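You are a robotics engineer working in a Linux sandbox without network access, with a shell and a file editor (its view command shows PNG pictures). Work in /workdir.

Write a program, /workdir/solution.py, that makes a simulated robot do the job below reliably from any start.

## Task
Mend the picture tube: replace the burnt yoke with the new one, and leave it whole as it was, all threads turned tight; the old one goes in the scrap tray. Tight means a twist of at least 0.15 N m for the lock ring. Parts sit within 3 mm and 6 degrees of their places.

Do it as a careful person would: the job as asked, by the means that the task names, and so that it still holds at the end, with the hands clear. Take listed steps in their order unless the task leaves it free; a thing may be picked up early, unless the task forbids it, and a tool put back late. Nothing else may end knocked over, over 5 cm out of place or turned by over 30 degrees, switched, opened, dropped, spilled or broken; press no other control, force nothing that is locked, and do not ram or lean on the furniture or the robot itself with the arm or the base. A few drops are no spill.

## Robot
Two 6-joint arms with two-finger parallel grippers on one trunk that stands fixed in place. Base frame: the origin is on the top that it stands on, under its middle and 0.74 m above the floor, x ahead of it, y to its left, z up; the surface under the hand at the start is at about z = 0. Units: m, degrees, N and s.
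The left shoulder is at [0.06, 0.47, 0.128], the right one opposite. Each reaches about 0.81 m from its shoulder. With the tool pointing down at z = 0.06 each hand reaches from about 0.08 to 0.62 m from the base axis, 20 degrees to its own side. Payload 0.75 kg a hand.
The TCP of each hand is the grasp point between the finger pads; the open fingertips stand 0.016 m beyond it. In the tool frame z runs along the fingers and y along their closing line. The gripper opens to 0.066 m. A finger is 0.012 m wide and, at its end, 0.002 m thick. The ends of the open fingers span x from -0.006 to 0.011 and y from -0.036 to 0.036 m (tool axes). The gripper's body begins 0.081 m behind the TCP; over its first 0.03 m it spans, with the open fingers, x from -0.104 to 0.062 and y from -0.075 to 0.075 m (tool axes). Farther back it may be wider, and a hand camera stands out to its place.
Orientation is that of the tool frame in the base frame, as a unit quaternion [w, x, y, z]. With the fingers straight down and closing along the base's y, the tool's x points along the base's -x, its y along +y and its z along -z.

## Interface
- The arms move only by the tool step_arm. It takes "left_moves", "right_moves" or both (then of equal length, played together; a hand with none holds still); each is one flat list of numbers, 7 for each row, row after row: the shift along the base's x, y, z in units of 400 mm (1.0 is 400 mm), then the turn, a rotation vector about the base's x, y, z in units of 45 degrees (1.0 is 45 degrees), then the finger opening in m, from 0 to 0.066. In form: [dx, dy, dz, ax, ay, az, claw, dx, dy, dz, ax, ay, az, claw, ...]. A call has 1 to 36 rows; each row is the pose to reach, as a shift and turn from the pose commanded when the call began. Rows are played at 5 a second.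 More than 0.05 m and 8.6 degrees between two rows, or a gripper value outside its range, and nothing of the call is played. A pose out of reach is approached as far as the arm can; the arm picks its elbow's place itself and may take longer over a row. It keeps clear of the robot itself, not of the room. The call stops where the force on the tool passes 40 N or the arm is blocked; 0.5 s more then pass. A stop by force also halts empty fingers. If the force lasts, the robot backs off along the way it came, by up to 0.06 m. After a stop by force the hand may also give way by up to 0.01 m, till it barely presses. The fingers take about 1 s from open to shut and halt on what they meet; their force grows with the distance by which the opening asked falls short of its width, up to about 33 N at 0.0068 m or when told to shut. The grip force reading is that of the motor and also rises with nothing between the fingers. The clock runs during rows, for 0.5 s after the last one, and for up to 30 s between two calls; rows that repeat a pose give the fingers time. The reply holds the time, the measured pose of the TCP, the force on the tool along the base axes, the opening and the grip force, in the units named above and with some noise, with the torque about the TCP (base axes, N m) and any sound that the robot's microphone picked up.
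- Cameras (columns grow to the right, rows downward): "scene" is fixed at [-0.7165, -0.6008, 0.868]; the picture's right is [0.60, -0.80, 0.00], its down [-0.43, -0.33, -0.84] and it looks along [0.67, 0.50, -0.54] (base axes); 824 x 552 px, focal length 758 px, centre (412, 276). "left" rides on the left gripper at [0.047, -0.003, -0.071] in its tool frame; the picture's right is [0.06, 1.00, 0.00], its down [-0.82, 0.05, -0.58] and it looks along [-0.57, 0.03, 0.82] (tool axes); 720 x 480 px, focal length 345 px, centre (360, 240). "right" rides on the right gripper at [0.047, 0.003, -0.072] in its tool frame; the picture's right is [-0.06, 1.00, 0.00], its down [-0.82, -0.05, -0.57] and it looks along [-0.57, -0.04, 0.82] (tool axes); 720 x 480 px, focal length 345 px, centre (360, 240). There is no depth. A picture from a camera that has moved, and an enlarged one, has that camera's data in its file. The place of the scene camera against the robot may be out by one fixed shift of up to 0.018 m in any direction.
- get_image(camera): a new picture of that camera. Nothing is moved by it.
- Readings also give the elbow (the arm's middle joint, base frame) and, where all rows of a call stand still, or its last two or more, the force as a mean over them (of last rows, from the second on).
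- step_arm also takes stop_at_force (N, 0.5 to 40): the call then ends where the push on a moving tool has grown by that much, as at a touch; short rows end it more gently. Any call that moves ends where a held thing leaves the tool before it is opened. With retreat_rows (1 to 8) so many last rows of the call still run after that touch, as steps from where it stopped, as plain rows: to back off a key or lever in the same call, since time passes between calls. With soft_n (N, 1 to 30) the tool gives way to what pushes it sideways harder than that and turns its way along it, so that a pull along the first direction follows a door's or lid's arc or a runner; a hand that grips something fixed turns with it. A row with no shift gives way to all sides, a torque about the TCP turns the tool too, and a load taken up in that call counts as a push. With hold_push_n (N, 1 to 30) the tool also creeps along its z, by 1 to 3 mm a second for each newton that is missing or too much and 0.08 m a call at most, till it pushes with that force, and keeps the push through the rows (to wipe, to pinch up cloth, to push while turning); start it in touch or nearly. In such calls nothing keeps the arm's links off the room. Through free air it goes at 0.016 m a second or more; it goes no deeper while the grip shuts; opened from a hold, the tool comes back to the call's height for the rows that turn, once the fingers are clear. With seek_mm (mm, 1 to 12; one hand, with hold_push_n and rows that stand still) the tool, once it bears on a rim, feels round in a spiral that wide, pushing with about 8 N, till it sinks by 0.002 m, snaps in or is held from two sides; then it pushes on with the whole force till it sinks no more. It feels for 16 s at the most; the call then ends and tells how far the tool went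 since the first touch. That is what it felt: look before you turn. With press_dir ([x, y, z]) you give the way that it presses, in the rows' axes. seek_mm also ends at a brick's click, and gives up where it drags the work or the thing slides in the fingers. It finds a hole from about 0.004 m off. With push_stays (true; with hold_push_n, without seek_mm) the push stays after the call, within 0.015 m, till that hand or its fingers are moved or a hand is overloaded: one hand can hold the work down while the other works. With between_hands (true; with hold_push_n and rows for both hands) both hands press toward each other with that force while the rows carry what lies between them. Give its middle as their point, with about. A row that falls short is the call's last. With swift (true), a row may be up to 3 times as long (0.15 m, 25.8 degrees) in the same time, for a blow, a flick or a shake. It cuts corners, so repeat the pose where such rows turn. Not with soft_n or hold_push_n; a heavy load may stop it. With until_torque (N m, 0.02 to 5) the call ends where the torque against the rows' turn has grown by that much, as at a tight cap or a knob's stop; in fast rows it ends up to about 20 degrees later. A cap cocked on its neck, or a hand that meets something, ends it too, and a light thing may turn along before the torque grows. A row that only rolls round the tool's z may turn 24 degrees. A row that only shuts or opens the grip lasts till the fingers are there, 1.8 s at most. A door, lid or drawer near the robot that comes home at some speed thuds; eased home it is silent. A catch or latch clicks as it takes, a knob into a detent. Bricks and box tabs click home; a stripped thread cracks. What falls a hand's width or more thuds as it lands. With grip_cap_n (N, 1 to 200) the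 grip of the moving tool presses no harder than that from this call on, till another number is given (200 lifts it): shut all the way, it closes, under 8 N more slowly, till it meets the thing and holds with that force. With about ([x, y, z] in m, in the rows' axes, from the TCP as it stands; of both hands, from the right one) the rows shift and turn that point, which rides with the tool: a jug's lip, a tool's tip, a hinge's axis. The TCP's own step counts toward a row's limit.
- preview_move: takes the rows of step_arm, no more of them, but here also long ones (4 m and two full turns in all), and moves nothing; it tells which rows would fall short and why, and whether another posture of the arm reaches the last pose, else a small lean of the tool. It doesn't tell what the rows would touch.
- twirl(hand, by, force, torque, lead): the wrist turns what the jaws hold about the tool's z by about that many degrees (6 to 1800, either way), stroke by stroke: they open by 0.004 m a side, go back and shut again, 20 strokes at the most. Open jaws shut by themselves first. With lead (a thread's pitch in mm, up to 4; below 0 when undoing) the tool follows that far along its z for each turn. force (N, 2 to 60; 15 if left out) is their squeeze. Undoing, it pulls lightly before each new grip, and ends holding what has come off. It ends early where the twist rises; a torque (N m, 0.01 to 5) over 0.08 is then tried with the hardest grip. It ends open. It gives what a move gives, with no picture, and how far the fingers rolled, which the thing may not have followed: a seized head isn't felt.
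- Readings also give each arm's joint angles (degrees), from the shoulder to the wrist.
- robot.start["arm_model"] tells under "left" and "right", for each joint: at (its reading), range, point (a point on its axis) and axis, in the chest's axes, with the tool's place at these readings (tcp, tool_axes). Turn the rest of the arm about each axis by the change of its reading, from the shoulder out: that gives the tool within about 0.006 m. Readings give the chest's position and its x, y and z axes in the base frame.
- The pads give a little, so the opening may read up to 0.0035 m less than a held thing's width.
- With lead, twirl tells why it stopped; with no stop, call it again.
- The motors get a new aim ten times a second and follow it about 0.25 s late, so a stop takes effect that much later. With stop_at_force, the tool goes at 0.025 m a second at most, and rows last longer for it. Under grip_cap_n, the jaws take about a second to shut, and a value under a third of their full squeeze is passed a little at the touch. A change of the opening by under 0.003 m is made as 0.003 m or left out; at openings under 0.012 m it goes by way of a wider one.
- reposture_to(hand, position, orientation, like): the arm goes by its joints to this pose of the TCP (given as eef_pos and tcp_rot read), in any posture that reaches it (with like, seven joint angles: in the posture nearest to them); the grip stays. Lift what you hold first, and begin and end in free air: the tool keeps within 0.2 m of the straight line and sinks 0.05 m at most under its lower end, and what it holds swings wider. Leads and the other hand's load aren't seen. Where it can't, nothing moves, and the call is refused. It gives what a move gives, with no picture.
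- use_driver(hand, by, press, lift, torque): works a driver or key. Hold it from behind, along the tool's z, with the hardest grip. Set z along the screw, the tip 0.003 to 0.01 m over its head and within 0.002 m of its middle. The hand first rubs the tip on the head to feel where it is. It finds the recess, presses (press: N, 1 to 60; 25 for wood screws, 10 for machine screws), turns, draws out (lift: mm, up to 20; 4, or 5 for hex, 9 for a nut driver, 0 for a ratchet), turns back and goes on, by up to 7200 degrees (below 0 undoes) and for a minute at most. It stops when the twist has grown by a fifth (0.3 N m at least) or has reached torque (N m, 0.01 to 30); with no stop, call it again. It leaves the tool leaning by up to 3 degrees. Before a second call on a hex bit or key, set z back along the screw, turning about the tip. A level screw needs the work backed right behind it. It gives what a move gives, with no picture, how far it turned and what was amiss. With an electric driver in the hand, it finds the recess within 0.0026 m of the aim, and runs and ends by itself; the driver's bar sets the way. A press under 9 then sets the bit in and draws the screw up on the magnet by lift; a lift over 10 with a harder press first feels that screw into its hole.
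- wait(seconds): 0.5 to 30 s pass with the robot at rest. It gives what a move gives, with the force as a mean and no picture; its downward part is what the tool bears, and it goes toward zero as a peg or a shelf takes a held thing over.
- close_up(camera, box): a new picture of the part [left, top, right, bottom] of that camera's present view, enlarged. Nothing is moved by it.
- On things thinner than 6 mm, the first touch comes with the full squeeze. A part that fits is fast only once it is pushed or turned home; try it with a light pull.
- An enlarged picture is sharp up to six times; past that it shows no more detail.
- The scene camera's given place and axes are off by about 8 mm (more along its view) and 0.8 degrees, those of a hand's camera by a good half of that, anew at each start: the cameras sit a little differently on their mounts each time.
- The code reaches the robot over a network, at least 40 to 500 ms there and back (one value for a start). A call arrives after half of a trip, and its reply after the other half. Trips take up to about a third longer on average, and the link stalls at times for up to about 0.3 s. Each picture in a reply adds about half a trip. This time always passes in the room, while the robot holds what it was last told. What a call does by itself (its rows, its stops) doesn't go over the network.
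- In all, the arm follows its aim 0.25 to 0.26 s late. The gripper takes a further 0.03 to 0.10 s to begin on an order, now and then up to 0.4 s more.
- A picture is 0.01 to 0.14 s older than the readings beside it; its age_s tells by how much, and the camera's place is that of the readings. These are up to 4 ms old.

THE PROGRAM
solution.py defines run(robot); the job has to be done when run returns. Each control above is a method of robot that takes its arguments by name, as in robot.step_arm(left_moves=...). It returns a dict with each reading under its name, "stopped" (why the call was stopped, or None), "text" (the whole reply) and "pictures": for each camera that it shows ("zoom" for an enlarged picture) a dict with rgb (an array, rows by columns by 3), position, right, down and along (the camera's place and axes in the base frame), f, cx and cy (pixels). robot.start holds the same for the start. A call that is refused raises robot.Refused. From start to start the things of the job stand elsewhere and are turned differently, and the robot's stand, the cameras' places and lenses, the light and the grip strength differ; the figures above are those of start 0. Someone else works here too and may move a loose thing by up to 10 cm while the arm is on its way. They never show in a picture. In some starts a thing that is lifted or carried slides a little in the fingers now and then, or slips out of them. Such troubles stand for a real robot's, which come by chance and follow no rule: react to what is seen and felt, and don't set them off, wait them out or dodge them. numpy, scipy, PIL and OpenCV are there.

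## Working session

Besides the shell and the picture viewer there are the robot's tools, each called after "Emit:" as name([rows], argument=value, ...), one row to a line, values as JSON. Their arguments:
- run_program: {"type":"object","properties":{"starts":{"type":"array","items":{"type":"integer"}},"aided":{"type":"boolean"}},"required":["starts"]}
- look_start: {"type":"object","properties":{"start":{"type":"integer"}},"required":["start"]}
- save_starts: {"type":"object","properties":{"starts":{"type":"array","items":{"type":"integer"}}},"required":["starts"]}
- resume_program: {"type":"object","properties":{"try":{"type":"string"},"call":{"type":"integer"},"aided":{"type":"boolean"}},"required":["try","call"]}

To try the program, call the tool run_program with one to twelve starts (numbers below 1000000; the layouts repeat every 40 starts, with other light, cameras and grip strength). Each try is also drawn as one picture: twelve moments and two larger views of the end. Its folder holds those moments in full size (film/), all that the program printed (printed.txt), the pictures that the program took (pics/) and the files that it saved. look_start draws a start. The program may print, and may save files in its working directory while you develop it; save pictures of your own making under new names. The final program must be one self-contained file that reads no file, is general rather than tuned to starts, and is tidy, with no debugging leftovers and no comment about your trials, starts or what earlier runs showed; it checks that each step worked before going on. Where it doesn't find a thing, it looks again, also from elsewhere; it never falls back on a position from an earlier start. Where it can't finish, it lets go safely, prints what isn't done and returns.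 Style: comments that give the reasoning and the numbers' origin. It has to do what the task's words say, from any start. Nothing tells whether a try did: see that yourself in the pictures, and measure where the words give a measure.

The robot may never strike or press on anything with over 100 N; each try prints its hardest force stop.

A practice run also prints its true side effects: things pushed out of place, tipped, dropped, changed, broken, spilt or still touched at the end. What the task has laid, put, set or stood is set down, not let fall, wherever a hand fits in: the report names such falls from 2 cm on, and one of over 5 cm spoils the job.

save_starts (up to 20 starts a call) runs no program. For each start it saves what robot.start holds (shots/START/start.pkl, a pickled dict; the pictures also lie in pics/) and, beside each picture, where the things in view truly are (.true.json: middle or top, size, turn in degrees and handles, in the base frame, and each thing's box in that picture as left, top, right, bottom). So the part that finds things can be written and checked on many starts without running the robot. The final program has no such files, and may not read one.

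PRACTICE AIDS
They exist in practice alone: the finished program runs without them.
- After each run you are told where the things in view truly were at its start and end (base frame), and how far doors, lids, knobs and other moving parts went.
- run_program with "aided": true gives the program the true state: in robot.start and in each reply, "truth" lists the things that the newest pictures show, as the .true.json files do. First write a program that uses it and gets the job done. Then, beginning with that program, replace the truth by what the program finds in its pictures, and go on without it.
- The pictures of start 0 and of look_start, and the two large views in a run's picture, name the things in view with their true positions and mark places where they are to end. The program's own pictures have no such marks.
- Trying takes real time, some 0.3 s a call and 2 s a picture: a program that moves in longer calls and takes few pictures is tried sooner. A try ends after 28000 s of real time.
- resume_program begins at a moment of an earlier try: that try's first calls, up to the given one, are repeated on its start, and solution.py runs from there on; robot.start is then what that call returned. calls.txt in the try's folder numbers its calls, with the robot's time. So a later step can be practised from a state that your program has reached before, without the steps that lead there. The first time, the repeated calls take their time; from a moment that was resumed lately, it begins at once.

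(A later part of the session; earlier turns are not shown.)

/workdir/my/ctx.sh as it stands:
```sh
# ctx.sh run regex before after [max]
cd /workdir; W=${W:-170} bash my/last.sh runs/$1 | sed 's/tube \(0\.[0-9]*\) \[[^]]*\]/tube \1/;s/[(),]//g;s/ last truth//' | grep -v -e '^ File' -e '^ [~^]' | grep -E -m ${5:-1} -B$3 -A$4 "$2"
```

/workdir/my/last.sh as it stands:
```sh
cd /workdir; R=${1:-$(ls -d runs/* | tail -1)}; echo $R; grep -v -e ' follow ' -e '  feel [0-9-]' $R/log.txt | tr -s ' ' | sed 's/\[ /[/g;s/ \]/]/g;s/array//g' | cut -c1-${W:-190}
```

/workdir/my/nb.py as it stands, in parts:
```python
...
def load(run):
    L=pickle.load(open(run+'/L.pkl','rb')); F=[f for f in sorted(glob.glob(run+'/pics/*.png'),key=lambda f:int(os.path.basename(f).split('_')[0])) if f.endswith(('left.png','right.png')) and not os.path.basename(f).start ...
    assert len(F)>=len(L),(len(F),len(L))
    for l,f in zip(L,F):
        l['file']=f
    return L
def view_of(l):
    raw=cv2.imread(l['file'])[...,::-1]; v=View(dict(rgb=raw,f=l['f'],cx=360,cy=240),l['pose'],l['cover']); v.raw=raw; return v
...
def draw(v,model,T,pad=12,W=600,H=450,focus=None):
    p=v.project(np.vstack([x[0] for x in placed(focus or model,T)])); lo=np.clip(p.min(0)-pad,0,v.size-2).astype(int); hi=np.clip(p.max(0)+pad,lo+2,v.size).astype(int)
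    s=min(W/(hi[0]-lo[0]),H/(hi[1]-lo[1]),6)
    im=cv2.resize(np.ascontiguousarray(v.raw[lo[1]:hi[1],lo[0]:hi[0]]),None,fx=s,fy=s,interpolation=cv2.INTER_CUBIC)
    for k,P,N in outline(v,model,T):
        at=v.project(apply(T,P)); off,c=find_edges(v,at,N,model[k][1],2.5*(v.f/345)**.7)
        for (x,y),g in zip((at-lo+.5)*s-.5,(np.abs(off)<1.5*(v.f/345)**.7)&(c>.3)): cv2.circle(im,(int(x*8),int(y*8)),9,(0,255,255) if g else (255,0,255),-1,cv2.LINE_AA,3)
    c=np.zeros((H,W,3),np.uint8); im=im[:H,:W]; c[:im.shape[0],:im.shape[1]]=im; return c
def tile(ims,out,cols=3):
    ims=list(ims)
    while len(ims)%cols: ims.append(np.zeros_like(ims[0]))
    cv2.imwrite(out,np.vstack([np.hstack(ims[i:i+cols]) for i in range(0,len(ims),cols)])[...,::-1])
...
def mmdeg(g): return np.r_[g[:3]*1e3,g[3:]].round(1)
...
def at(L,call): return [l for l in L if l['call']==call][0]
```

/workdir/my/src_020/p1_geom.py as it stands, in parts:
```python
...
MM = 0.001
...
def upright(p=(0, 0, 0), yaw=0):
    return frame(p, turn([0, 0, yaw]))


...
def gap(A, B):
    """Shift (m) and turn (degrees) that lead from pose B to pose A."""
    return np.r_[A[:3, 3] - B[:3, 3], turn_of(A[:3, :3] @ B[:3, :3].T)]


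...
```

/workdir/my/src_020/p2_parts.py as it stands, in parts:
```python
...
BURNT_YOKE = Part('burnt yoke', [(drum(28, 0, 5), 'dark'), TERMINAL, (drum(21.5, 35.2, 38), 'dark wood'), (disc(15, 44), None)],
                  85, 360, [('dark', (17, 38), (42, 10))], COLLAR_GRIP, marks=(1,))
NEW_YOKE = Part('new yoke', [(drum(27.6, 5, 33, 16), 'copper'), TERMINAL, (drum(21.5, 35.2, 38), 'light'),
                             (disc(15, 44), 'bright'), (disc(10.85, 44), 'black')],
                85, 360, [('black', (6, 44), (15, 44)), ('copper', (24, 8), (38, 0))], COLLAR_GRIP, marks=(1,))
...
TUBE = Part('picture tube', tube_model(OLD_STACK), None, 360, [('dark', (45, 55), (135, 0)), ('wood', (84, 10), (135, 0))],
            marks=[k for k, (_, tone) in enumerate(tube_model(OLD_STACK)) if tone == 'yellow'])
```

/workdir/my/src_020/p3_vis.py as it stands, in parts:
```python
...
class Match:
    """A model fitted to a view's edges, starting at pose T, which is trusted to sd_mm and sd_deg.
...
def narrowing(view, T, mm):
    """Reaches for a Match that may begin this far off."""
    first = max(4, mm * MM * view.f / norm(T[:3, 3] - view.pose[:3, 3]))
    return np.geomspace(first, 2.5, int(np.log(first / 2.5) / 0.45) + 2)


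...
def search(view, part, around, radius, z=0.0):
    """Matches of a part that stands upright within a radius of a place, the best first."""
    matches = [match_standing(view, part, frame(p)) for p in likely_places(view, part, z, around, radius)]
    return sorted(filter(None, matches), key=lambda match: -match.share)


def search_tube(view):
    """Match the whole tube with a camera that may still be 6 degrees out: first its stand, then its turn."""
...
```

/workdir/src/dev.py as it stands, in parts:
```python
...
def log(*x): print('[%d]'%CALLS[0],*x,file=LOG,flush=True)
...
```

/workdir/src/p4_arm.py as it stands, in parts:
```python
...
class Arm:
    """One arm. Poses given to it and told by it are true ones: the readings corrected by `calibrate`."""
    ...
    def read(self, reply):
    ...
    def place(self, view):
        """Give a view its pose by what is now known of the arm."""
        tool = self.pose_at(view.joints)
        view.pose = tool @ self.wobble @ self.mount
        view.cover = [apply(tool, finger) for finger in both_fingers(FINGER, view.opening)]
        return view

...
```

View /workdir/my/a.png

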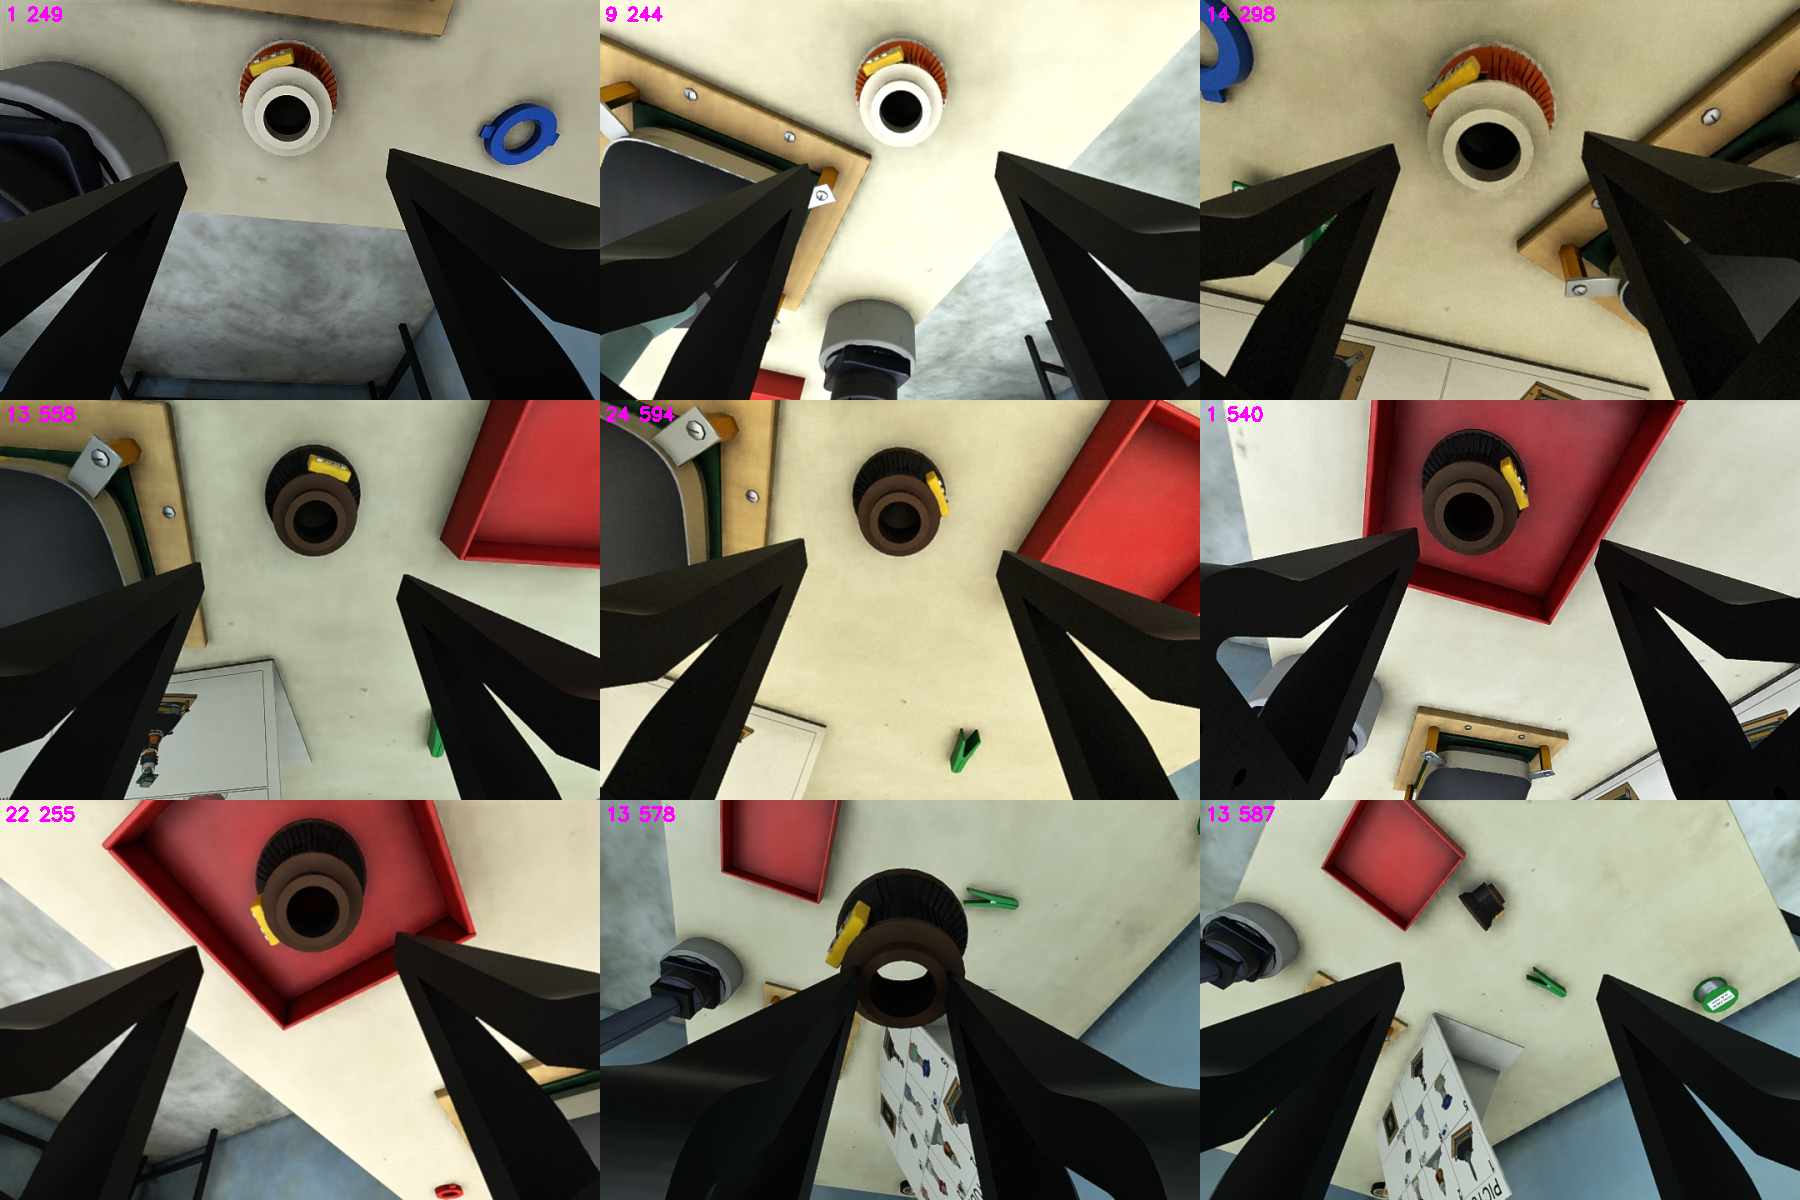

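```bash
cd /workdir && cat > my/h2.py <<'E'
exec(open('/workdir/my/nb.py').read())
ims=[]
for run,call,part,p,yaw in [('1',249,NEW_YOKE,(47.9,-125.6,0),114.8),('9',244,NEW_YOKE,(89.8,-250.5,0),48.5),('14',298,NEW_YOKE,(208.5,-261.3,0),-15.3),('13',558,BURNT_YOKE,(133.5,75.6,0),-103),('24',594,BURNT_YOKE,(120.5,74.6,0),-135),('1',540,BURNT_YOKE,(93.3,230.6,4.9),135),('22',255,BURNT_YOKE,(216.1,-332.2,5),75),('36',252,BURNT_YOKE,(212.8,-333.4,4.6),75)]:
    L=load('runs/021_start'+run); l=at(L,call); v=view_of(l); T=upright(np.array(p)*MM,yaw)
    m=Match(v,part.model,T,(6,6,2),(.7,.7,10),narrowing(v,T,6)); print(run,call,'%.2f'%m.share,m.hits,m.tried,mmdeg(gap(m.pose,T)))
    ims.append(draw(v,part.model,m.pose,15,450,400))
tile(ims,'my/a.png',4)
E
python3 my/h2.py
```

```text
1 249 0.92 [33 20 60 60 60] [33 39 60 60 60] [-0.6 -1.5  0.3  0.1  0.3 -0.6]
9 244 0.82 [33 15 58 39 60] [33 38 60 60 60] [-1.5 -1.1 -0.8  0.2  0.2  1.1]
14 298 0.76 [38 18 34 57 60] [38 40 76 60 60] [-0.4 -0.8  0.7  0.3 -0.  -0.1]
13 558 0.89 [25 36 58  0] [35 39 60  0] [-0.5  1.5  0.3 -0.4  0.5 -0.2]
24 594 0.88 [31 35 49  0] [32 38 60  0] [-0.1  1.4  0.4 -0.2  0.4 -0.6]
1 540 0.09 [5 0 7 0] [33 38 60  0] [-0.9 -0.6 -0.1 -0.  -0.  -0.7]
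22 255 0.72 [40 18 40  0] [40 31 65  0] [-6.   2.6  1.4  0.   0.3  1.5]
36 252 0.09 [ 2  0 10  0] [38 33 64  0] [-2.4  1.7  0.2 -0.  -0.   0.2]
```

View /workdir/my/a.png

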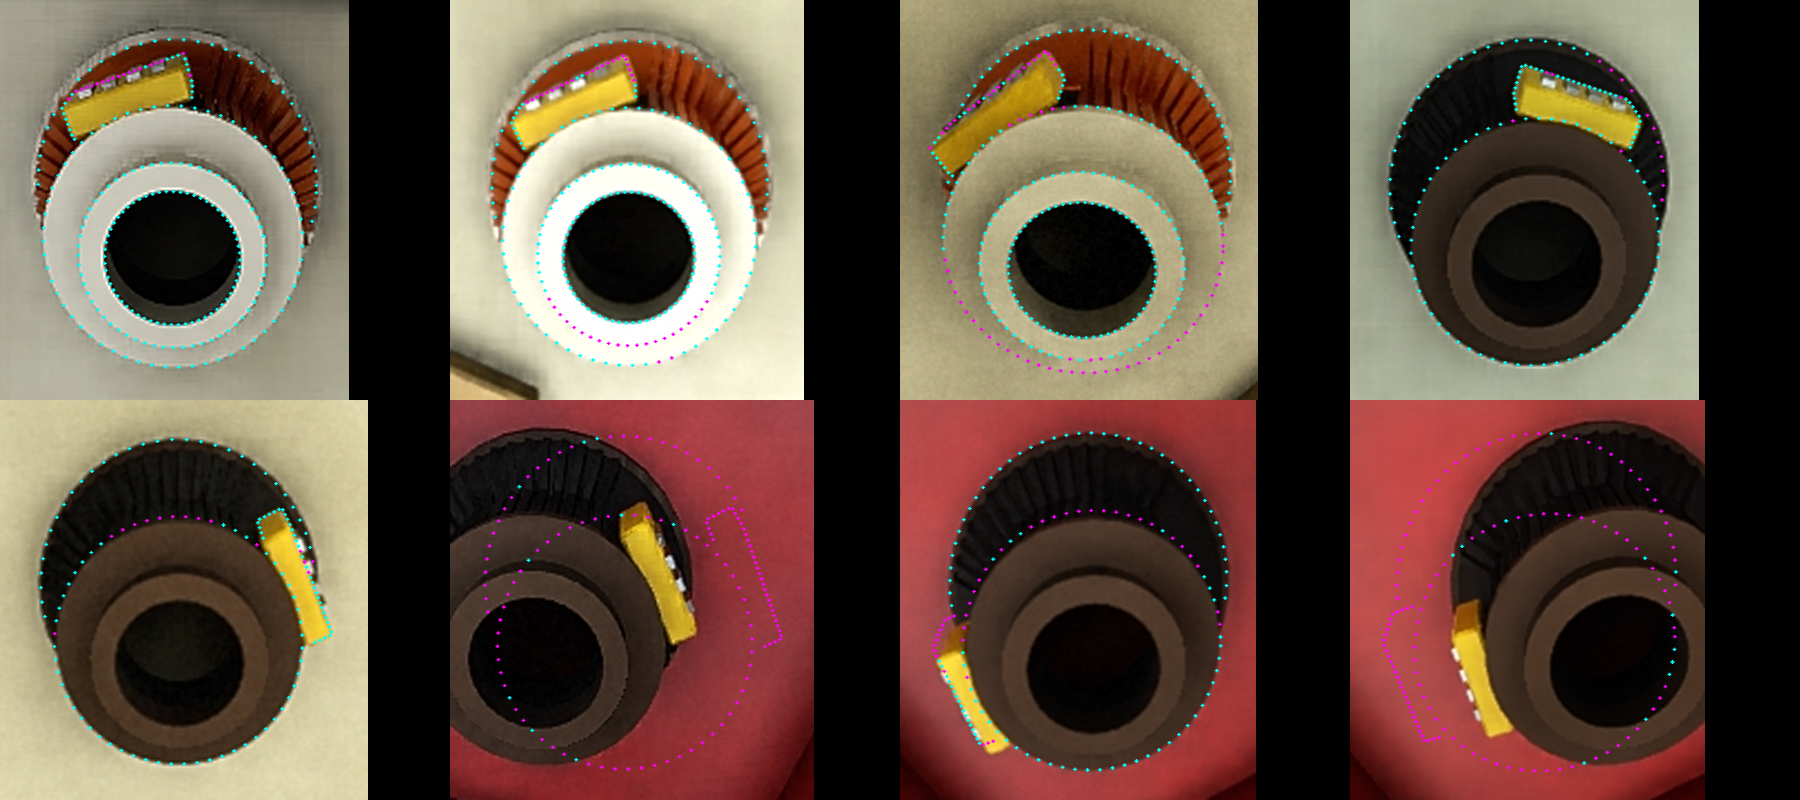

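```bash
cd /workdir && v() { awk -v a=$2 -v b=$3 '{n=substr($1,2,length($1)-2)+0; if(n>=a&&n<=b) print}' runs/021_start$1/log.txt | tr -s ' ' | sed 's/\[ /[/g;s/ \]/]/g' | cut -c1-200; echo; }; v 10 346 354 | grep -v follow; v 24 361 364; v 16 355 365 | grep -v follow; v 16 435 438;  v 1 466 470 | grep -v follow; grep -h "over neck" runs/021_*/log.txt | tr -s ' ' | wc -l; grep -h -B3 "push 3" runs/021_*/log.txt | grep -v follow | tr -s ' '
```

```text
[346] settle 2 [0.3 0. -0. 0.1 -0. 0.1]
[346] * over neck green ring [173.9 -98.5 188.9] -89.4 w 35.9 | last truth [0.17, -0.1] 0.189 -89.0 0
[347] feel 24.0->19.9 [0.8 -0.1 0. 0. -0.] F [2.2 6.5 3.]
[348] feel 19.9->15.6 [0.7 -0.5 -0.1 0. -0.] F [0.8 1.6 3.9]
[349] feel 15.6->12.8 [-0.1 0.1 -0.1 -0.1 0.] F [-0.4 0.5 4.3]
[350] feel 12.8->9.8 [-0.4 0.3 -0.1 0.1 0.] F [1. -0.2 1.7]
[351] feel 9.8->7.2 [0.7 0.3 -0.1 0. 0.] F [0.1 1.6 3.1]
[352] feel 7.2->4.8 [0.6 0.3 -0.2 -0. 0.1] F [-0.1 1.3 2.4]
[353] feel 4.8->2.9 [-0.6 0.6 -0.2 -0. 0.1] F [-0.9 0.6 3.]
[354] feel 2.9->2.3 [-0.5 0.3 -0.2 -0. 0.1] F [0.6 1.3 3.2]
[354] feel ends 2.3 [-0.5 0.3 -0.2 -0. 0.1] F [0.6 1.3 3.2]
[354] !!! the green ring does not go onto the neck
[354] * mishap green ring None None w 35.9 | last truth [0.171, -0.1] 0.167 -89.0 0

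[361] follow 2 [-1 1 1 -1 -1 -1] miss [0.03 0.14 -0.36 -0.03 0.44 0.02] lag [-0.2 -0.05 -0.02 0.07 -0.3 -0.26] F [-0.2 1.5 3.2]
[361] settle 1 [-0.1 0.1 1. -0.2 0. 0.]
[361] * over neck green ring [169.3 -99.1 187.6] -89.7 w 35.7 | last truth [0.17, -0.099] 0.187 -91.0 1
[362] follow 2 [0 1 1 0 -1 0] miss [0.03 -0.17 0.42 0.06 -0.35 0.02] lag [-0.16 0.03 -0.22 0.04 -0.06 -0.24] F [-0.2 1.1 3.3]
[362] feel 23.0->20.0 [-0.6 -0.4 0.1 0. 0.] F [-0.2 1.1 3.3]
[363] follow 2 [0 -1 1 0 -1 0] miss [0.02 -0.03 0.52 0.07 -0.33 0.] lag [-0.13 -1.82 -0.22 0.1 -0.06 -0.21] F [1.2 6.1 3.]
[363] feel 20.0->18.5 [-0.6 -0.7 -0.1 0.1 0.] F [1.2 6.1 3.]
[364] follow 2 [0 0 1 1 -1 0] miss [0.05 -0.04 0.62 0.07 -0.43 0.03] lag [-0.11 -1.85 -0.22 -0.01 -0.06 -0.21] F [2.3 6.9 1.7]
[364] feel 18.5->17.5 [-0.8 -0.7 -0.1 0.1 0.] F [2.3 6.9 1.7]
[364] feel ends 17.5 [-0.8 -0.7 -0.1 0.1 0.] F [2.3 6.9 1.7]
[364] !!! the green ring does not go onto the neck
[364] * mishap green ring None None w 35.7 | last truth [0.171, -0.099] 0.182 -91.0 1

[355] settle 1 [-0.2 -0.3 -0.6 -0.2 0. 0.1]
[355] * over neck blue ring [183.3 -102.2 189.3] -91.2 w 35.7 | last truth [0.169, -0.1] 0.19 -91.0 1
[356] feel 24.6->23.1 [-0.2 -0.3 -0.2 0. 0.1] F [2. 5.2 2.6]
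[357] feel 23.1->20.7 [0.1 0.1 -0.2 0. 0.1] F [1.7 5.6 3.5]
[358] feel 20.7->16.3 [-1. -0.6 0.1 0.2 -0.1] F [-1.4 1.2 1.7]
[359] feel 16.3->10.5 [-0.2 0.1 0.1 -0.1 -0.1] F [2.6 7.2 2.]
[360] feel 10.5->6.6 [0. 0.2 0. 0. -0.1] F [2.9 6.3 1.8]
[361] feel 6.6->2.2 [-0.2 0.1 0.1 0.1 -0.] F [1. -0.1 1.4]
[362] feel 2.2->0.7 [-0.1 0.2 0.1 0.1 -0.] F [1.3 1.8 4.1]
[362] feel ends 0.7 [-0.1 0.2 0.1 0.1 -0.] F [1.3 1.8 4.1]
[363] feel 16.7->7.5 [-0.5 -0.5 0.3 0.2 -0.1] F [0.5 0.7 3.1]
[364] feel 7.5->0.6 [-0.3 -0.9 -0.2 -0. -0.] F [2.5 6.5 1.6]
[364] feel ends 0.6 [-0.3 -0.9 -0.2 -0. -0.] F [2.5 6.5 1.6]
[365] feel 7.6->6.7 [-0.4 -0.8 -0.2 -0. 0.1] F [2.5 4.9 2.4]
[365] feel ends 6.7 [-0.4 -0.8 -0.2 -0. 0.1] F [2.5 4.9 2.4]
[365] !!! the blue ring does not go onto the neck
[365] * mishap blue ring None None w 35.7 | last truth [0.169, -0.1] 0.149 -91.0 1

[435] follow 2 [0 -1 -1 0 1 0] miss [0.07 -0.16 0.18 -0.06 -0.15 0.05] lag [-0.17 -1.65 -0.95 0.16 0.39 -0.09] F [0.1 -0.1 -3.9]
[435] settle 3 [-0.4 -0.2 0.2 0.1 -0.1 0.]
[435] * over neck lock ring [183.2 -101.9 188.] -91.0 w 33.8 | last truth [0.17, -0.1] 0.188 -90.0 0
[436] follow 2 [1 -1 1 0 -1 0] miss [-0.1 -0.1 -0.08 -0.03 0.15 -0.09] lag [0.28 -1.74 -0.04 0.1 -0.28 -0.04] F [2.7 7.7 2.6]
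[436] feel 23.8->18.8 [0.6 -0.6 0. -0. -0.] F [2.7 7.7 2.6]
[437] follow 2 [-1 0 1 0 -1 -1] miss [-0.08 0.01 0.27 -0.03 0.06 -0.04] lag [-0.1 -1.84 -0.04 0.06 -0.28 -0.02] F [2.5 6.4 3.1]
[437] feel 18.8->16.2 [0.2 -1.4 -0.3 0.1 -0.] F [2.5 6.4 3.1]
[438] follow 2 [-1 0 1 0 -1 0] miss [-0.08 0.07 0.47 0.04 0.01 -0.03] lag [-0.1 -1.83 -0.04 0.03 -0.28 -0.06] F [1.5 5.5 2.5]
[438] feel 16.2->15.2 [-0.2 -1.8 -0.5 0.2 -0.] F [1.5 5.5 2.5]
[438] feel ends 15.2 [-0.2 -1.8 -0.5 0.2 -0.] F [1.5 5.5 2.5]
[438] !!! the lock ring does not go onto the neck
[438] * mishap lock ring None None w 33.8 | last truth [0.169, -0.098] 0.18 -90.0 1

[466] settle 5 [-0.4 -0.5 0.5 0.1 -0.2 0.1]
[466] * over neck neck board [172.3 -100.6 188.] -89.9 w 26.9 | last truth [0.17, -0.1] 0.188 -90.0 0
[467] feel 10.5->7.2 [-0.9 0.2 0.2 0.3 0.1] F [3.3 8.6 2.]
[468] feel 7.2->5.2 [0.5 -0.3 0. 0.1 -0.] F [1.2 7.3 1.7]
[469] feel 5.2->2.6 [0. -0.2 0. 0.1 -0.] F [2. 7.8 1.9]
[470] feel 2.6->2.1 [0. 0. -0.1 0.1 -0.] F [1.3 8.4 3.1]
[470] feel ends 2.1 [0. 0. -0.1 0.1 -0.] F [1.3 8.4 3.1]
[470] !!! the neck board does not go onto the neck
[470] * mishap neck board None None w 26.9 | last truth [0.17, -0.1] 0.18 -90.0 0

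36
[509] feel 4.6->4.5 [-0. -0.1 -0.1 0.1 -0.1] F [-0.6 0.5 17.2]
[509] feel ends 4.5 [-0. -0.1 -0.1 0.1 -0.1] F [-0.6 0.5 17.2]
[510] push 3 [-0.1 -0. 0. 0.1 -0.1 -0.1] F [-0.4 -1.1 17.4] w 26.9
--
[530] feel 4.3->4.4 [ 0.2 -0. -0.5 0.2 0.2] F [0.7 3.4 5.1]
[530] feel ends 4.4 [ 0.2 -0. -0.5 0.2 0.2] F [0.7 3.4 5.1]
[531] push 3 [ 0.1 -0.3 0. 0.5 -0.2 -0.1] F [0.8 1.5 6.9] w 26.9
--
[550] feel ends 3.5 [ 0.7 -0.1 -0.5 0.1 -0. ] F [ 0.4 2.5 18.3]
[551] >> step_arm heard: snap | None
[551] push 3 [-0. -0.1 -0.8 0.1 0. -0.1] F [ 0.9 0.4 20. ] w 27.0
--
[562] feel 3.6->3.4 [-0.1 -0. -0.4 0.2 -0. ] F [ 0.3 -0.4 16.3]
[562] feel ends 3.4 [-0.1 -0. -0.4 0.2 -0. ] F [ 0.3 -0.4 16.3]
[563] push 3 [-0. 0.1 -0.1 0. 0. 0. ] F [ 1. -0.9 22.1] w 26.8
--
[581] feel 3.3->3.3 [-0.4 -0.3 -0.3 0.1 -0.1] F [ 0.7 3.5 18.4]
[581] feel ends 3.3 [-0.4 -0.3 -0.3 0.1 -0.1] F [ 0.7 3.5 18.4]
[582] push 3 [ 0. -0. 0. -0. 0. 0.] F [-0.9 2.5 18.1] w 26.9
```

```bash
cd /workdir && cat > my/h3.py <<'E'
import re,glob,numpy as np
for f in sorted(glob.glob('runs/021_*/log.txt')):
    down=[];up=[];touch=[];last=None
    L=[l for l in open(f)]
    for i,l in enumerate(L):
        m=re.search(r'feel ([\d.]+)->(-?[\d.]+) .* F \[(.*)\]',l)
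        if m:
            a,b=float(m[1]),float(m[2]); F=np.array(m[3].split(),float)
            if a-b>0.8*min(a,2.5) or b<1: (down if F[2]>0 else up).append(F[2])
            if 'feel ends' in L[i+1] and b>2: touch.append(F[2])
    if down: print(f[9:16],'down %d p50 %.1f p90 %.1f'%(len(down),*np.percentile(down,[50,90])),sorted(down)[-3:],'up p50 %.1f min %.1f'%(np.median(up),min(up)),'touch',sorted(touch))
E
python3 my/h3.py | sed 's/np.float64//g;s/[()]//g'
```

```text
start1/ down 94 p50 3.0 p90 3.8 [4.3, 4.7, 8.4] up p50 -4.4 min -6.6 touch [2.6, 3.1, 9.6, 11.8, 12.0, 13.4, 13.5, 13.9, 14.4, 15.0, 15.6, 15.6, 16.3, 17.2, 18.8, 19.4]
start10 down 96 p50 2.9 p90 3.8 [9.7, 10.9, 10.9] up p50 -4.0 min -5.9 touch [2.0, 2.3, 3.2, 5.1, 5.2, 9.3, 11.1, 11.6, 12.4, 13.1, 14.6, 15.0, 15.2, 16.1, 16.9, 17.2, 22.7]
start13 down 86 p50 3.0 p90 3.7 [7.6, 8.1, 10.1] up p50 -4.1 min -6.2 touch [2.6, 9.9, 11.3, 12.3, 13.4, 14.7, 15.3, 18.3, 19.3, 19.9]
start14 down 28 p50 3.1 p90 4.0 [4.1, 4.2, 4.6] up p50 -4.2 min -6.7 touch [1.3, 1.7, 11.4, 12.4, 18.4, 19.1, 19.8]
start15 down 44 p50 2.8 p90 4.2 [4.3, 4.7, 4.8] up p50 -4.8 min -8.1 touch [-8.6, 2.7, 4.6, 10.3, 15.3, 17.6, 20.3]
start16 down 107 p50 2.6 p90 3.6 [7.6, 8.0, 9.3] up p50 -4.1 min -5.9 touch [-3.5, -2.2, 2.4, 2.5, 5.1, 9.1, 11.6, 11.7, 11.8, 14.4, 14.5, 15.3, 15.8, 16.3, 16.8, 18.0, 18.7, 27.9]
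start2/ down 5 p50 3.1 p90 3.8 [3.1, 3.6, 4.0] up p50 -4.1 min -4.8 touch [23.3]
start22 down 33 p50 3.1 p90 3.7 [3.9, 4.9, 8.9] up p50 -3.8 min -6.7 touch [3.2, 10.5, 13.7, 17.3, 20.9, 28.1]
start24 down 82 p50 2.6 p90 3.9 [8.1, 12.1, 15.4] up p50 -4.1 min -6.0 touch [0.2, 1.7, 2.0, 2.2, 2.4, 4.4, 7.6, 14.0, 14.3, 14.7, 15.2, 15.7, 17.5, 18.4, 22.5, 23.1]
start36 down 37 p50 3.0 p90 3.6 [3.7, 3.8, 4.0] up p50 -3.8 min -7.6 touch [5.5, 9.5, 10.6, 11.3, 14.7, 19.7]
start9/ down 28 p50 3.7 p90 4.2 [4.3, 4.5, 4.9] up p50 -4.7 min -6.6 touch [-4.3, 7.7, 11.8, 15.1, 15.5, 18.1, 21.9]
```

```bash
cd /workdir && grep -h -e calibrate -e fingers -e "tube in" -e near runs/021_start{1,9,13,15,16}/log.txt | grep -v missed | tr -s ' ' | awk '/fingers/{if(l)print l; print; l=""} /tube in/{print} /calibrate/{l=$0} END{print l}' | grep -v slipped; cat > my/h1.py <<'E'
exec(open('/workdir/my/nb.py').read())
ims=[]
L=load('runs/021_start3')
for l in L[:9]:
    v=view_of(l)
    im=cv2.resize(np.ascontiguousarray(v.raw),(600,400),interpolation=cv2.INTER_AREA); cv2.putText(im,f'{l["call"]}',(5,20),0,.6,(255,0,255),2); ims.append(im)
tile(ims,'my/a.png',3)
E
python3 my/h1.py
```

```text
[16] fingers 1.00 [48 46 0 0] [-0.2 4.4 6. -0.2 0.1 0.3]
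[16] tube in [0.91, 0.9, 0.93]
[24] calibrate 7 [-0.03 -0.2 0.82 0.51 -1.45 -0.09] [ 0.01 -0.13 1.06] [ 171.78 -100.81 0. ] -89.7 px 0.37
[39] fingers 1.00 [37 39 0 0] [ -0.2 -3.1 -10.4 0.1 0. -0.2]
[39] tube in [0.92]
[47] calibrate 5 [ 0.29 0.22 0.1 -0.13 -0.14 4.16] [-0.32 0.08 1.41] [ 167.8 -101.04 0. ] -90.4 px 0.24
[16] fingers 0.99 [40 40 0 0] [ 6.2 -0.1 -2.4 -0.1 0.1 0.2]
[16] tube in [0.91, 0.88, 0.9]
[24] calibrate 7 [ 0.05 -0.18 0.69 -0.9 -0.75 0.04] [-0.09 0.05 0.24] [ 172.9 -103.05 0. ] -90.3 px 0.42
[39] fingers 1.00 [40 40 0 0] [ 7.5 -2.5 -4. 0.1 -0.1 -0.1]
[39] tube in [0.89]
[47] calibrate 5 [ 0.43 0.22 -0.41 0.43 1.39 8.63] [-0.45 0.09 0.96] [ 158.91 -102.52 0. ] -90.5 px 0.29
[17] fingers 0.99 [47 49 0 0] [-4.9 -3.3 5.5 -0.2 -0.2 0.5]
[17] tube in [0.9]
[26] calibrate 4 [ 0.34 0.19 0.28 -5.13 0.8 4.2 ] [-0.47 0.32 -1.35] [ 177.86 -110.43 0. ] -92.0 px 0.32
[40] fingers 1.00 [46 45 0 0] [ 5.4 -1.4 4.8 0. -0. -0.1]
[40] tube in [0.9]
[48] calibrate 5 [-0.05 0.45 -0.01 0.35 -1.27 -1.25] [0.02 0.12 2.3 ] [ 175.51 -101.88 0. ] -90.2 px 0.31
[17] fingers 1.00 [46 45 0 0] [ 0.4 2.9 2.7 0.1 -0.1 -0.1]
[17] tube in [0.87, 0.77, 0.85]
[26] calibrate 7 [-0.03 0.55 -0.83 -0.61 1.91 -0.13] [ 0.07 0.19 -1.09] [129.41 -0.06 0. ] 89.8 px 0.34
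[41] fingers 1.00 [48 50 0 0] [-7.3 -4.3 3.8 -0. -0.1 -0.1]
[41] tube in [0.82, 0.88]
[49] calibrate 5 [ 0.08 -0.23 -0.07 -1.74 -3.04 -2.67] [-0.28 0.13 -1.7 ] [143.98 2.77 0. ] 90.4 px 0.28
[17] fingers 1.00 [48 47 0 0] [-2.9 1.4 4.7 0.1 -0.1 -0. ]
[17] tube in [0.94, 0.9]
[26] calibrate 6 [ 0.18 0.18 -0.97 -2.21 -2.27 0.94] [-0.41 -0.17 -2.98] [ 183.42 -102.42 0. ] -90.6 px 0.30
[41] fingers 1.00 [44 45 0 0] [ 1. -3.4 0.9 -0.1 0.1 0.1]
[41] tube in [0.92]
[49] calibrate 5 [-0.19 0.23 -0.51 0.16 -0.41 -2.86] [ 0.19 0.02 -0.05] [174.31 -99.45 0. ] -89.8 px 0.32
```

View /workdir/my/a.png

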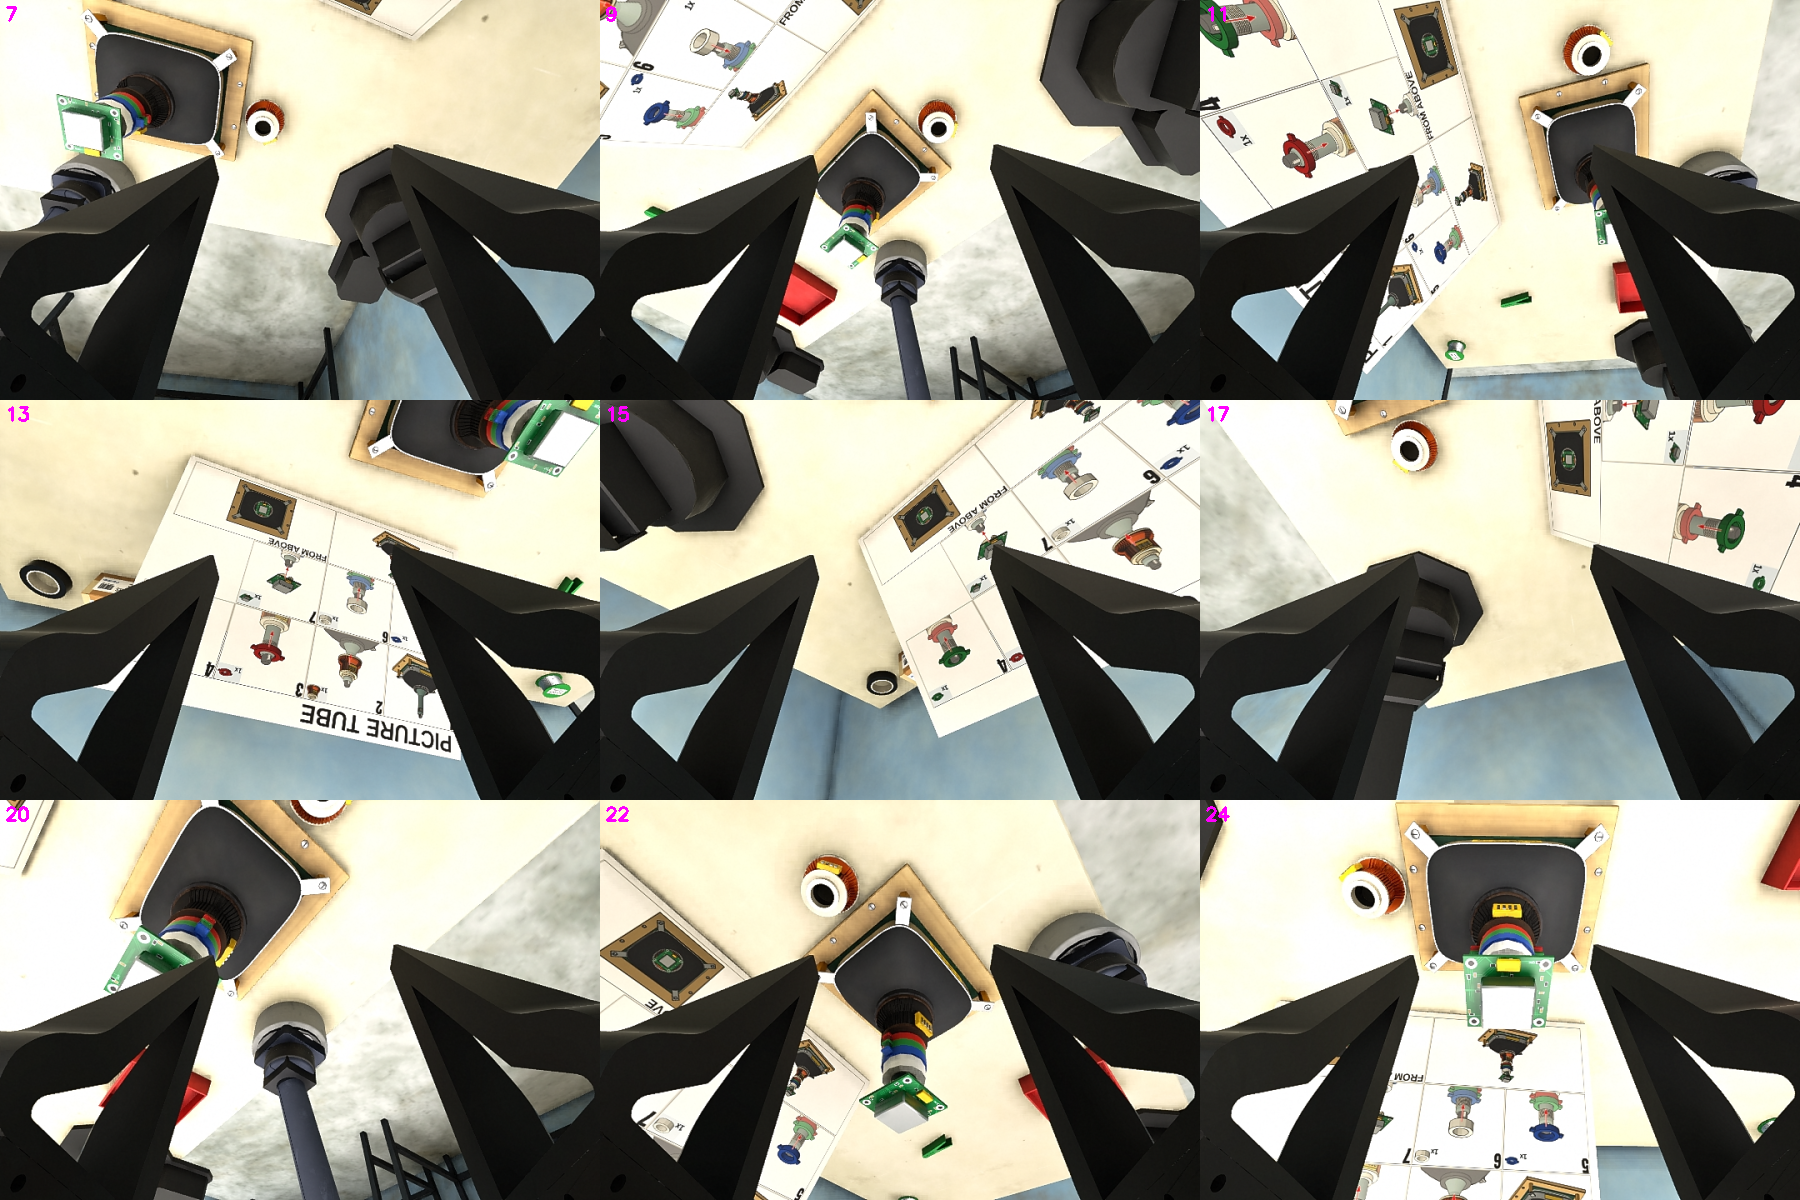

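```bash
cd /workdir && bash my/ctx.sh 021_start15 'move was refused' 9 6 1; grep -B4 -m1 'move was refused' runs/021_start15/log.txt | tr -s ' '; tail -8 runs/021_start15/calls.txt | cut -c1-250; cat > my/h4.py <<'E'
exec(open('/workdir/my/nb.py').read())
L=load('runs/021_start3'); ims=[]
for l in L[:3]:
    v=view_of(l); m=search_tube(v); print(m.share,m.hits,m.tried,mmdeg(gap(m.pose,np.eye(4))),TUBE.marks)
    ims.append(draw(v,TUBE.model,m.pose,15,600,600))
tile(ims,'my/a.png',3)
S=pickle.load(open('runs/021_start15/S.pkl','rb')); k=max(S); a=S[k]['arms'][1]; print(k,a['joints'],a['lag_up'],a['lag_down'],a['tcp'],a['aim'],a['points'],a['tool'],sep='\n')
st=pickle.load(open('shots/15/start.pkl','rb')) if os.path.exists('shots/15/start.pkl') else None
if st: print(st['arm_model']['left']['range'])
E
python3 my/h4.py
```

```text
[297] === on red ring left
[297] grip red ring cost 0.03 heading -180
[300] loose red ring '0.99' [24 16 53] [-0.1 -0.3 -0.1 0.  -0.  -0.4]
[301] settle 1 [0.8 0. -1.4 0.3 -0.2 -0.2]
[303] loose red ring '0.93' [31 18 65] [0.1 -0.3 -0.3 0.  -0.1 -0.4]
[305] settle 2 [-0.3 -0.3 1.1 -0.2 0.1 -0.2]
[306] * gripped red ring [-116.8 247.8 -1.6] -0.4 w 35.7 | [-0.13 0.247] 0.0 0.0 0
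[309] load red ring 0.90 [25 19 51] [33 20 52] [-0.2 -0.3 0.1 0.2 -0.2 -0.] 
[309] tube 0.65 [-1.3 -0.5 -0.5 0. 0. -0.1]
[310] !!! a move was refused row 1 steps farther than a row can; nothing moved
[310] * mishap red ring None None w 35.7 | [-0.068 0.11] 0.321 42.0 0
[312] !!! a move was refused row 1 steps farther than a row can; nothing moved
[312] * mishap red ring None None w 35.7 | [-0.067 0.109] 0.322 42.0 0
[314] !!! a move was refused row 1 steps farther than a row can; nothing moved
[314] * mishap red ring None None w 35.7 | [-0.067 0.109] 0.322 42.0 0
[316] !!! a move was refused row 1 steps farther than a row can; nothing moved
[307] follow 6 [ 0 -1 -1 0 1 0] miss [ 0.11 0.96 -0.06 -0.13 0.13 0.11] lag [-0.07 -2.68 -0.66 0.14 0.02 -0.26] F [ 0.2 0.1 -5.8]
[308] follow 34 [-1 -1 1 1 -1 1] miss [-23.67 17.04 -1.12 0.06 -15.95 25.25] lag [-0.08 -2.15 0.06 0.14 -0.23 0.06] F [ 2.9 8.9 -7.7]
[309] load red ring 0.90 [25 19 51] [33 20 52] [-0.2 -0.3 0.1 0.2 -0.2 -0. ] 
[309] tube 0.65 [32 0 0 0 0 18 0 0 0 0 0 0 0 0] [-1.3 -0.5 -0.5 0. 0. -0.1]
[310] !!! a move was refused (row 1 steps farther than a row can; nothing moved)
314 764.1 s wait
315 766.3 s wait
316 768.5 s wait
317 770.8 s wait
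318 773.0 s wait
319 775.2 s wait
320 777.7 s wait
321 779.9 s waitTraceback (most recent call last):
  File "/workdir/my/h4.py", line 4, in <module>
    v=view_of(l); m=search_tube(v); print(m.share,m.hits,m.tried,mmdeg(gap(m.pose,np.eye(4))),TUBE.marks)
                                          ^^^^^^^
AttributeError: 'NoneType' object has no attribute 'share'
```

View /workdir/my/a.png

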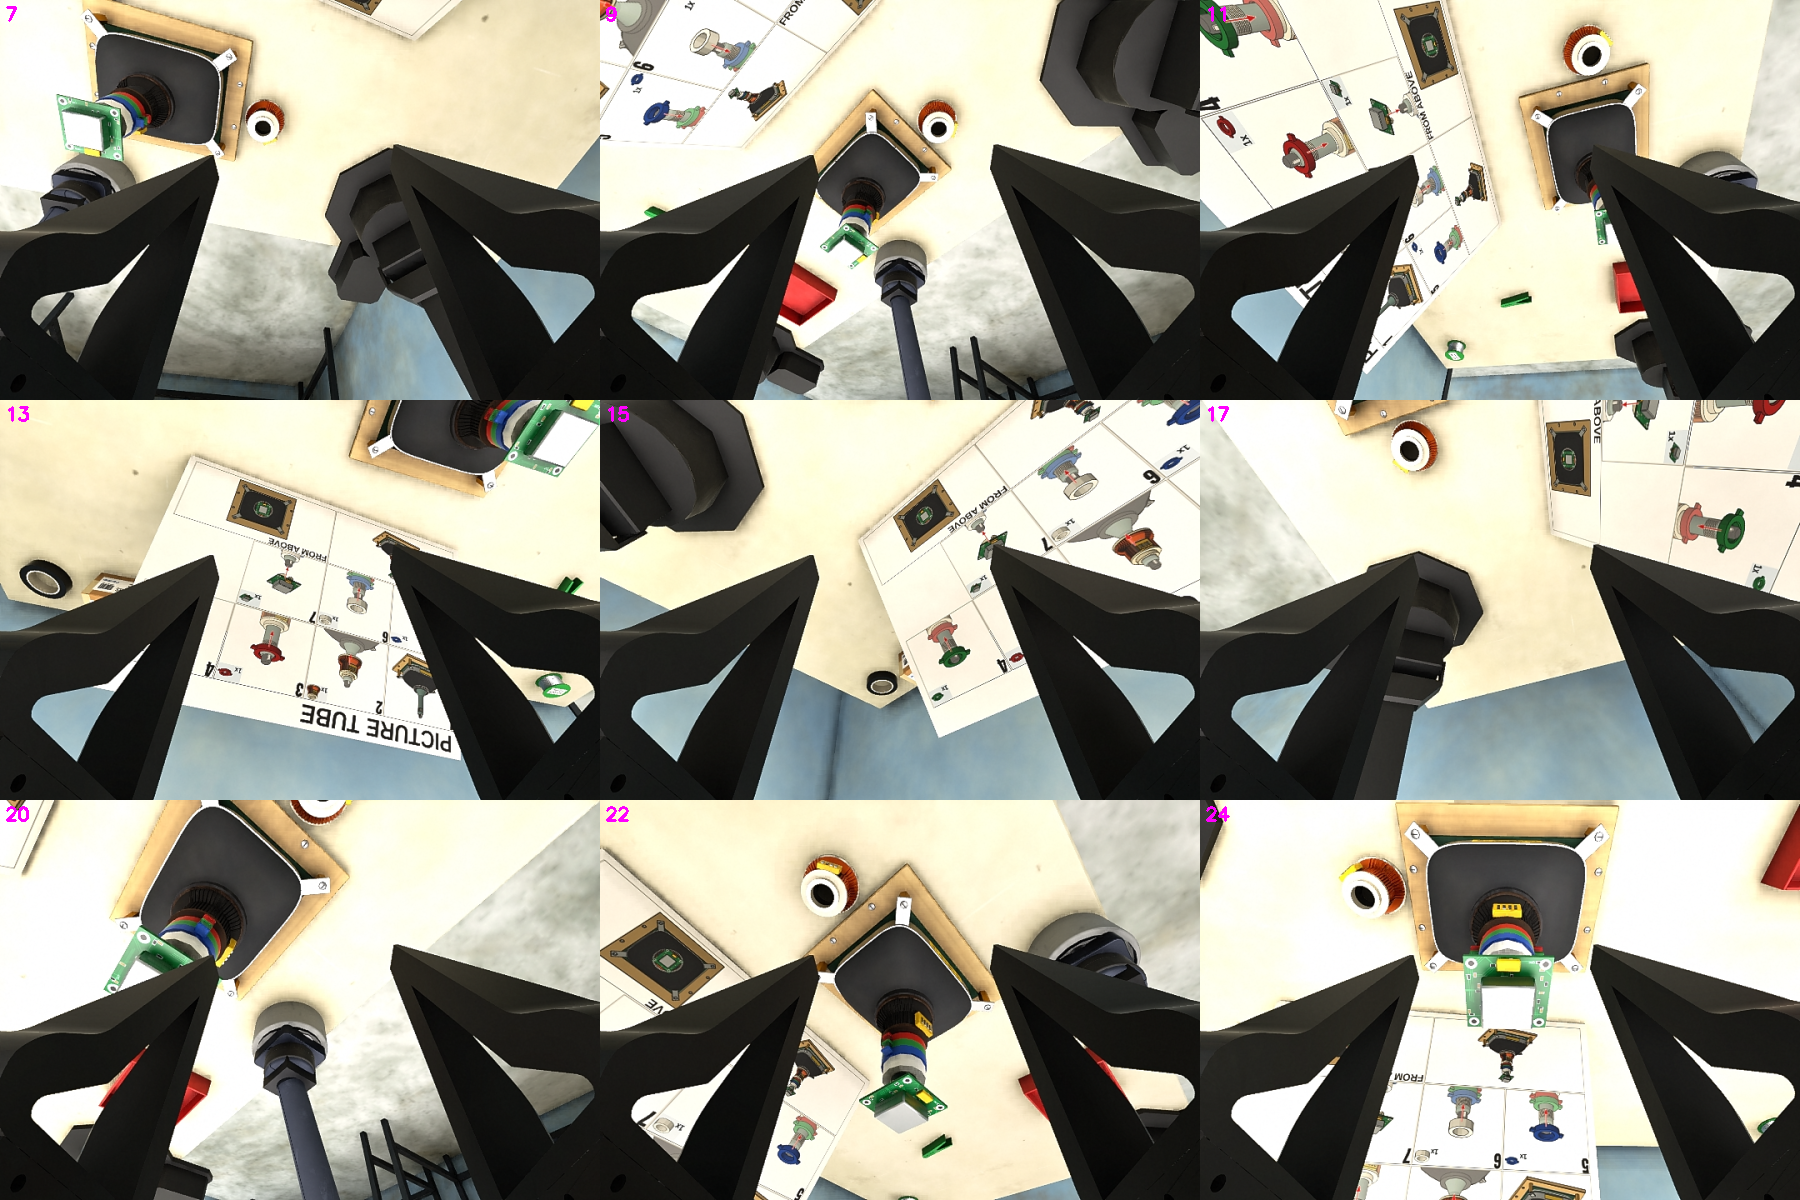

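```bash
cd /workdir && cat >> my/nb.py <<'E'
def arm_of(run,side,call=None,raw=False):
    S=pickle.load(open(run+'/S.pkl','rb')); k=min(S) if call is None else max(c for c in S if c<=call)
    a=Arm.__new__(Arm); a.__dict__.update(S[k]['arms'][side=='left']); a.load=None
    if raw: a.offsets,a.shift,a.wobble=np.zeros(6),np.zeros(3),np.eye(4)
    return a
def view_for(a,l):
    v=view_of(l); v.joints,v.opening=l['joints'],l['opening']; return a.place(v)
E
cat > my/h4.py <<'E'
exec(open('/workdir/my/nb.py').read())
R='runs/021_start3'; L=load(R); ims=[]; a=arm_of(R,'right',raw=True)
for l in L[:3]:
    v=view_for(a,l); m=search_tube(v); print(m.share,m.hits,m.tried,mmdeg(gap(m.pose,np.eye(4))),TUBE.marks,sep='\n')
    ims.append(draw(v,TUBE.model,m.pose,15,600,600))
tile(ims,'my/a.png',3)
print(a.points,a.tool,a.axes,a.zero,sep='\n')
st=pickle.load(open(glob.glob('shots/*/start.pkl')[0],'rb'))
print(st['arm_model']['left']['range'],st['arm_model']['right']['range'])
E
python3 my/h4.py
```

```text
0.8982188295165394
[80  0  0  0  0 50  0  7 16  0  5  0 15  7  0 15  8  0 21 26  0 39 14 50]
[86  0  0  0  0 64  0  7 22  0  6  0 15  7  0 15  8  0 21 27  0 41 14 60]
[ 130.  -104.5   -9.3   -2.6    4.1  -88. ]
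[7, 22]
0.864516129032258
[56  0  0  0  0 44  0  6 16  0  2  0  8  5  0 10  4  0 18 26  0 27  9 37]
[67  0  0  0  0 50  0  6 21  0  2  0  8  5  0 10  4  0 18 26  0 31 10 52]
[131.7 -98.5  -9.6  -2.3   4.2 -88. ]
[7, 22]Traceback (most recent call last):
  File "/workdir/my/h4.py", line 4, in <module>
    v=view_for(a,l); m=search_tube(v); print(m.share,m.hits,m.tried,mmdeg(gap(m.pose,np.eye(4))),TUBE.marks,sep='\n')
                                             ^^^^^^^
AttributeError: 'NoneType' object has no attribute 'share'
```

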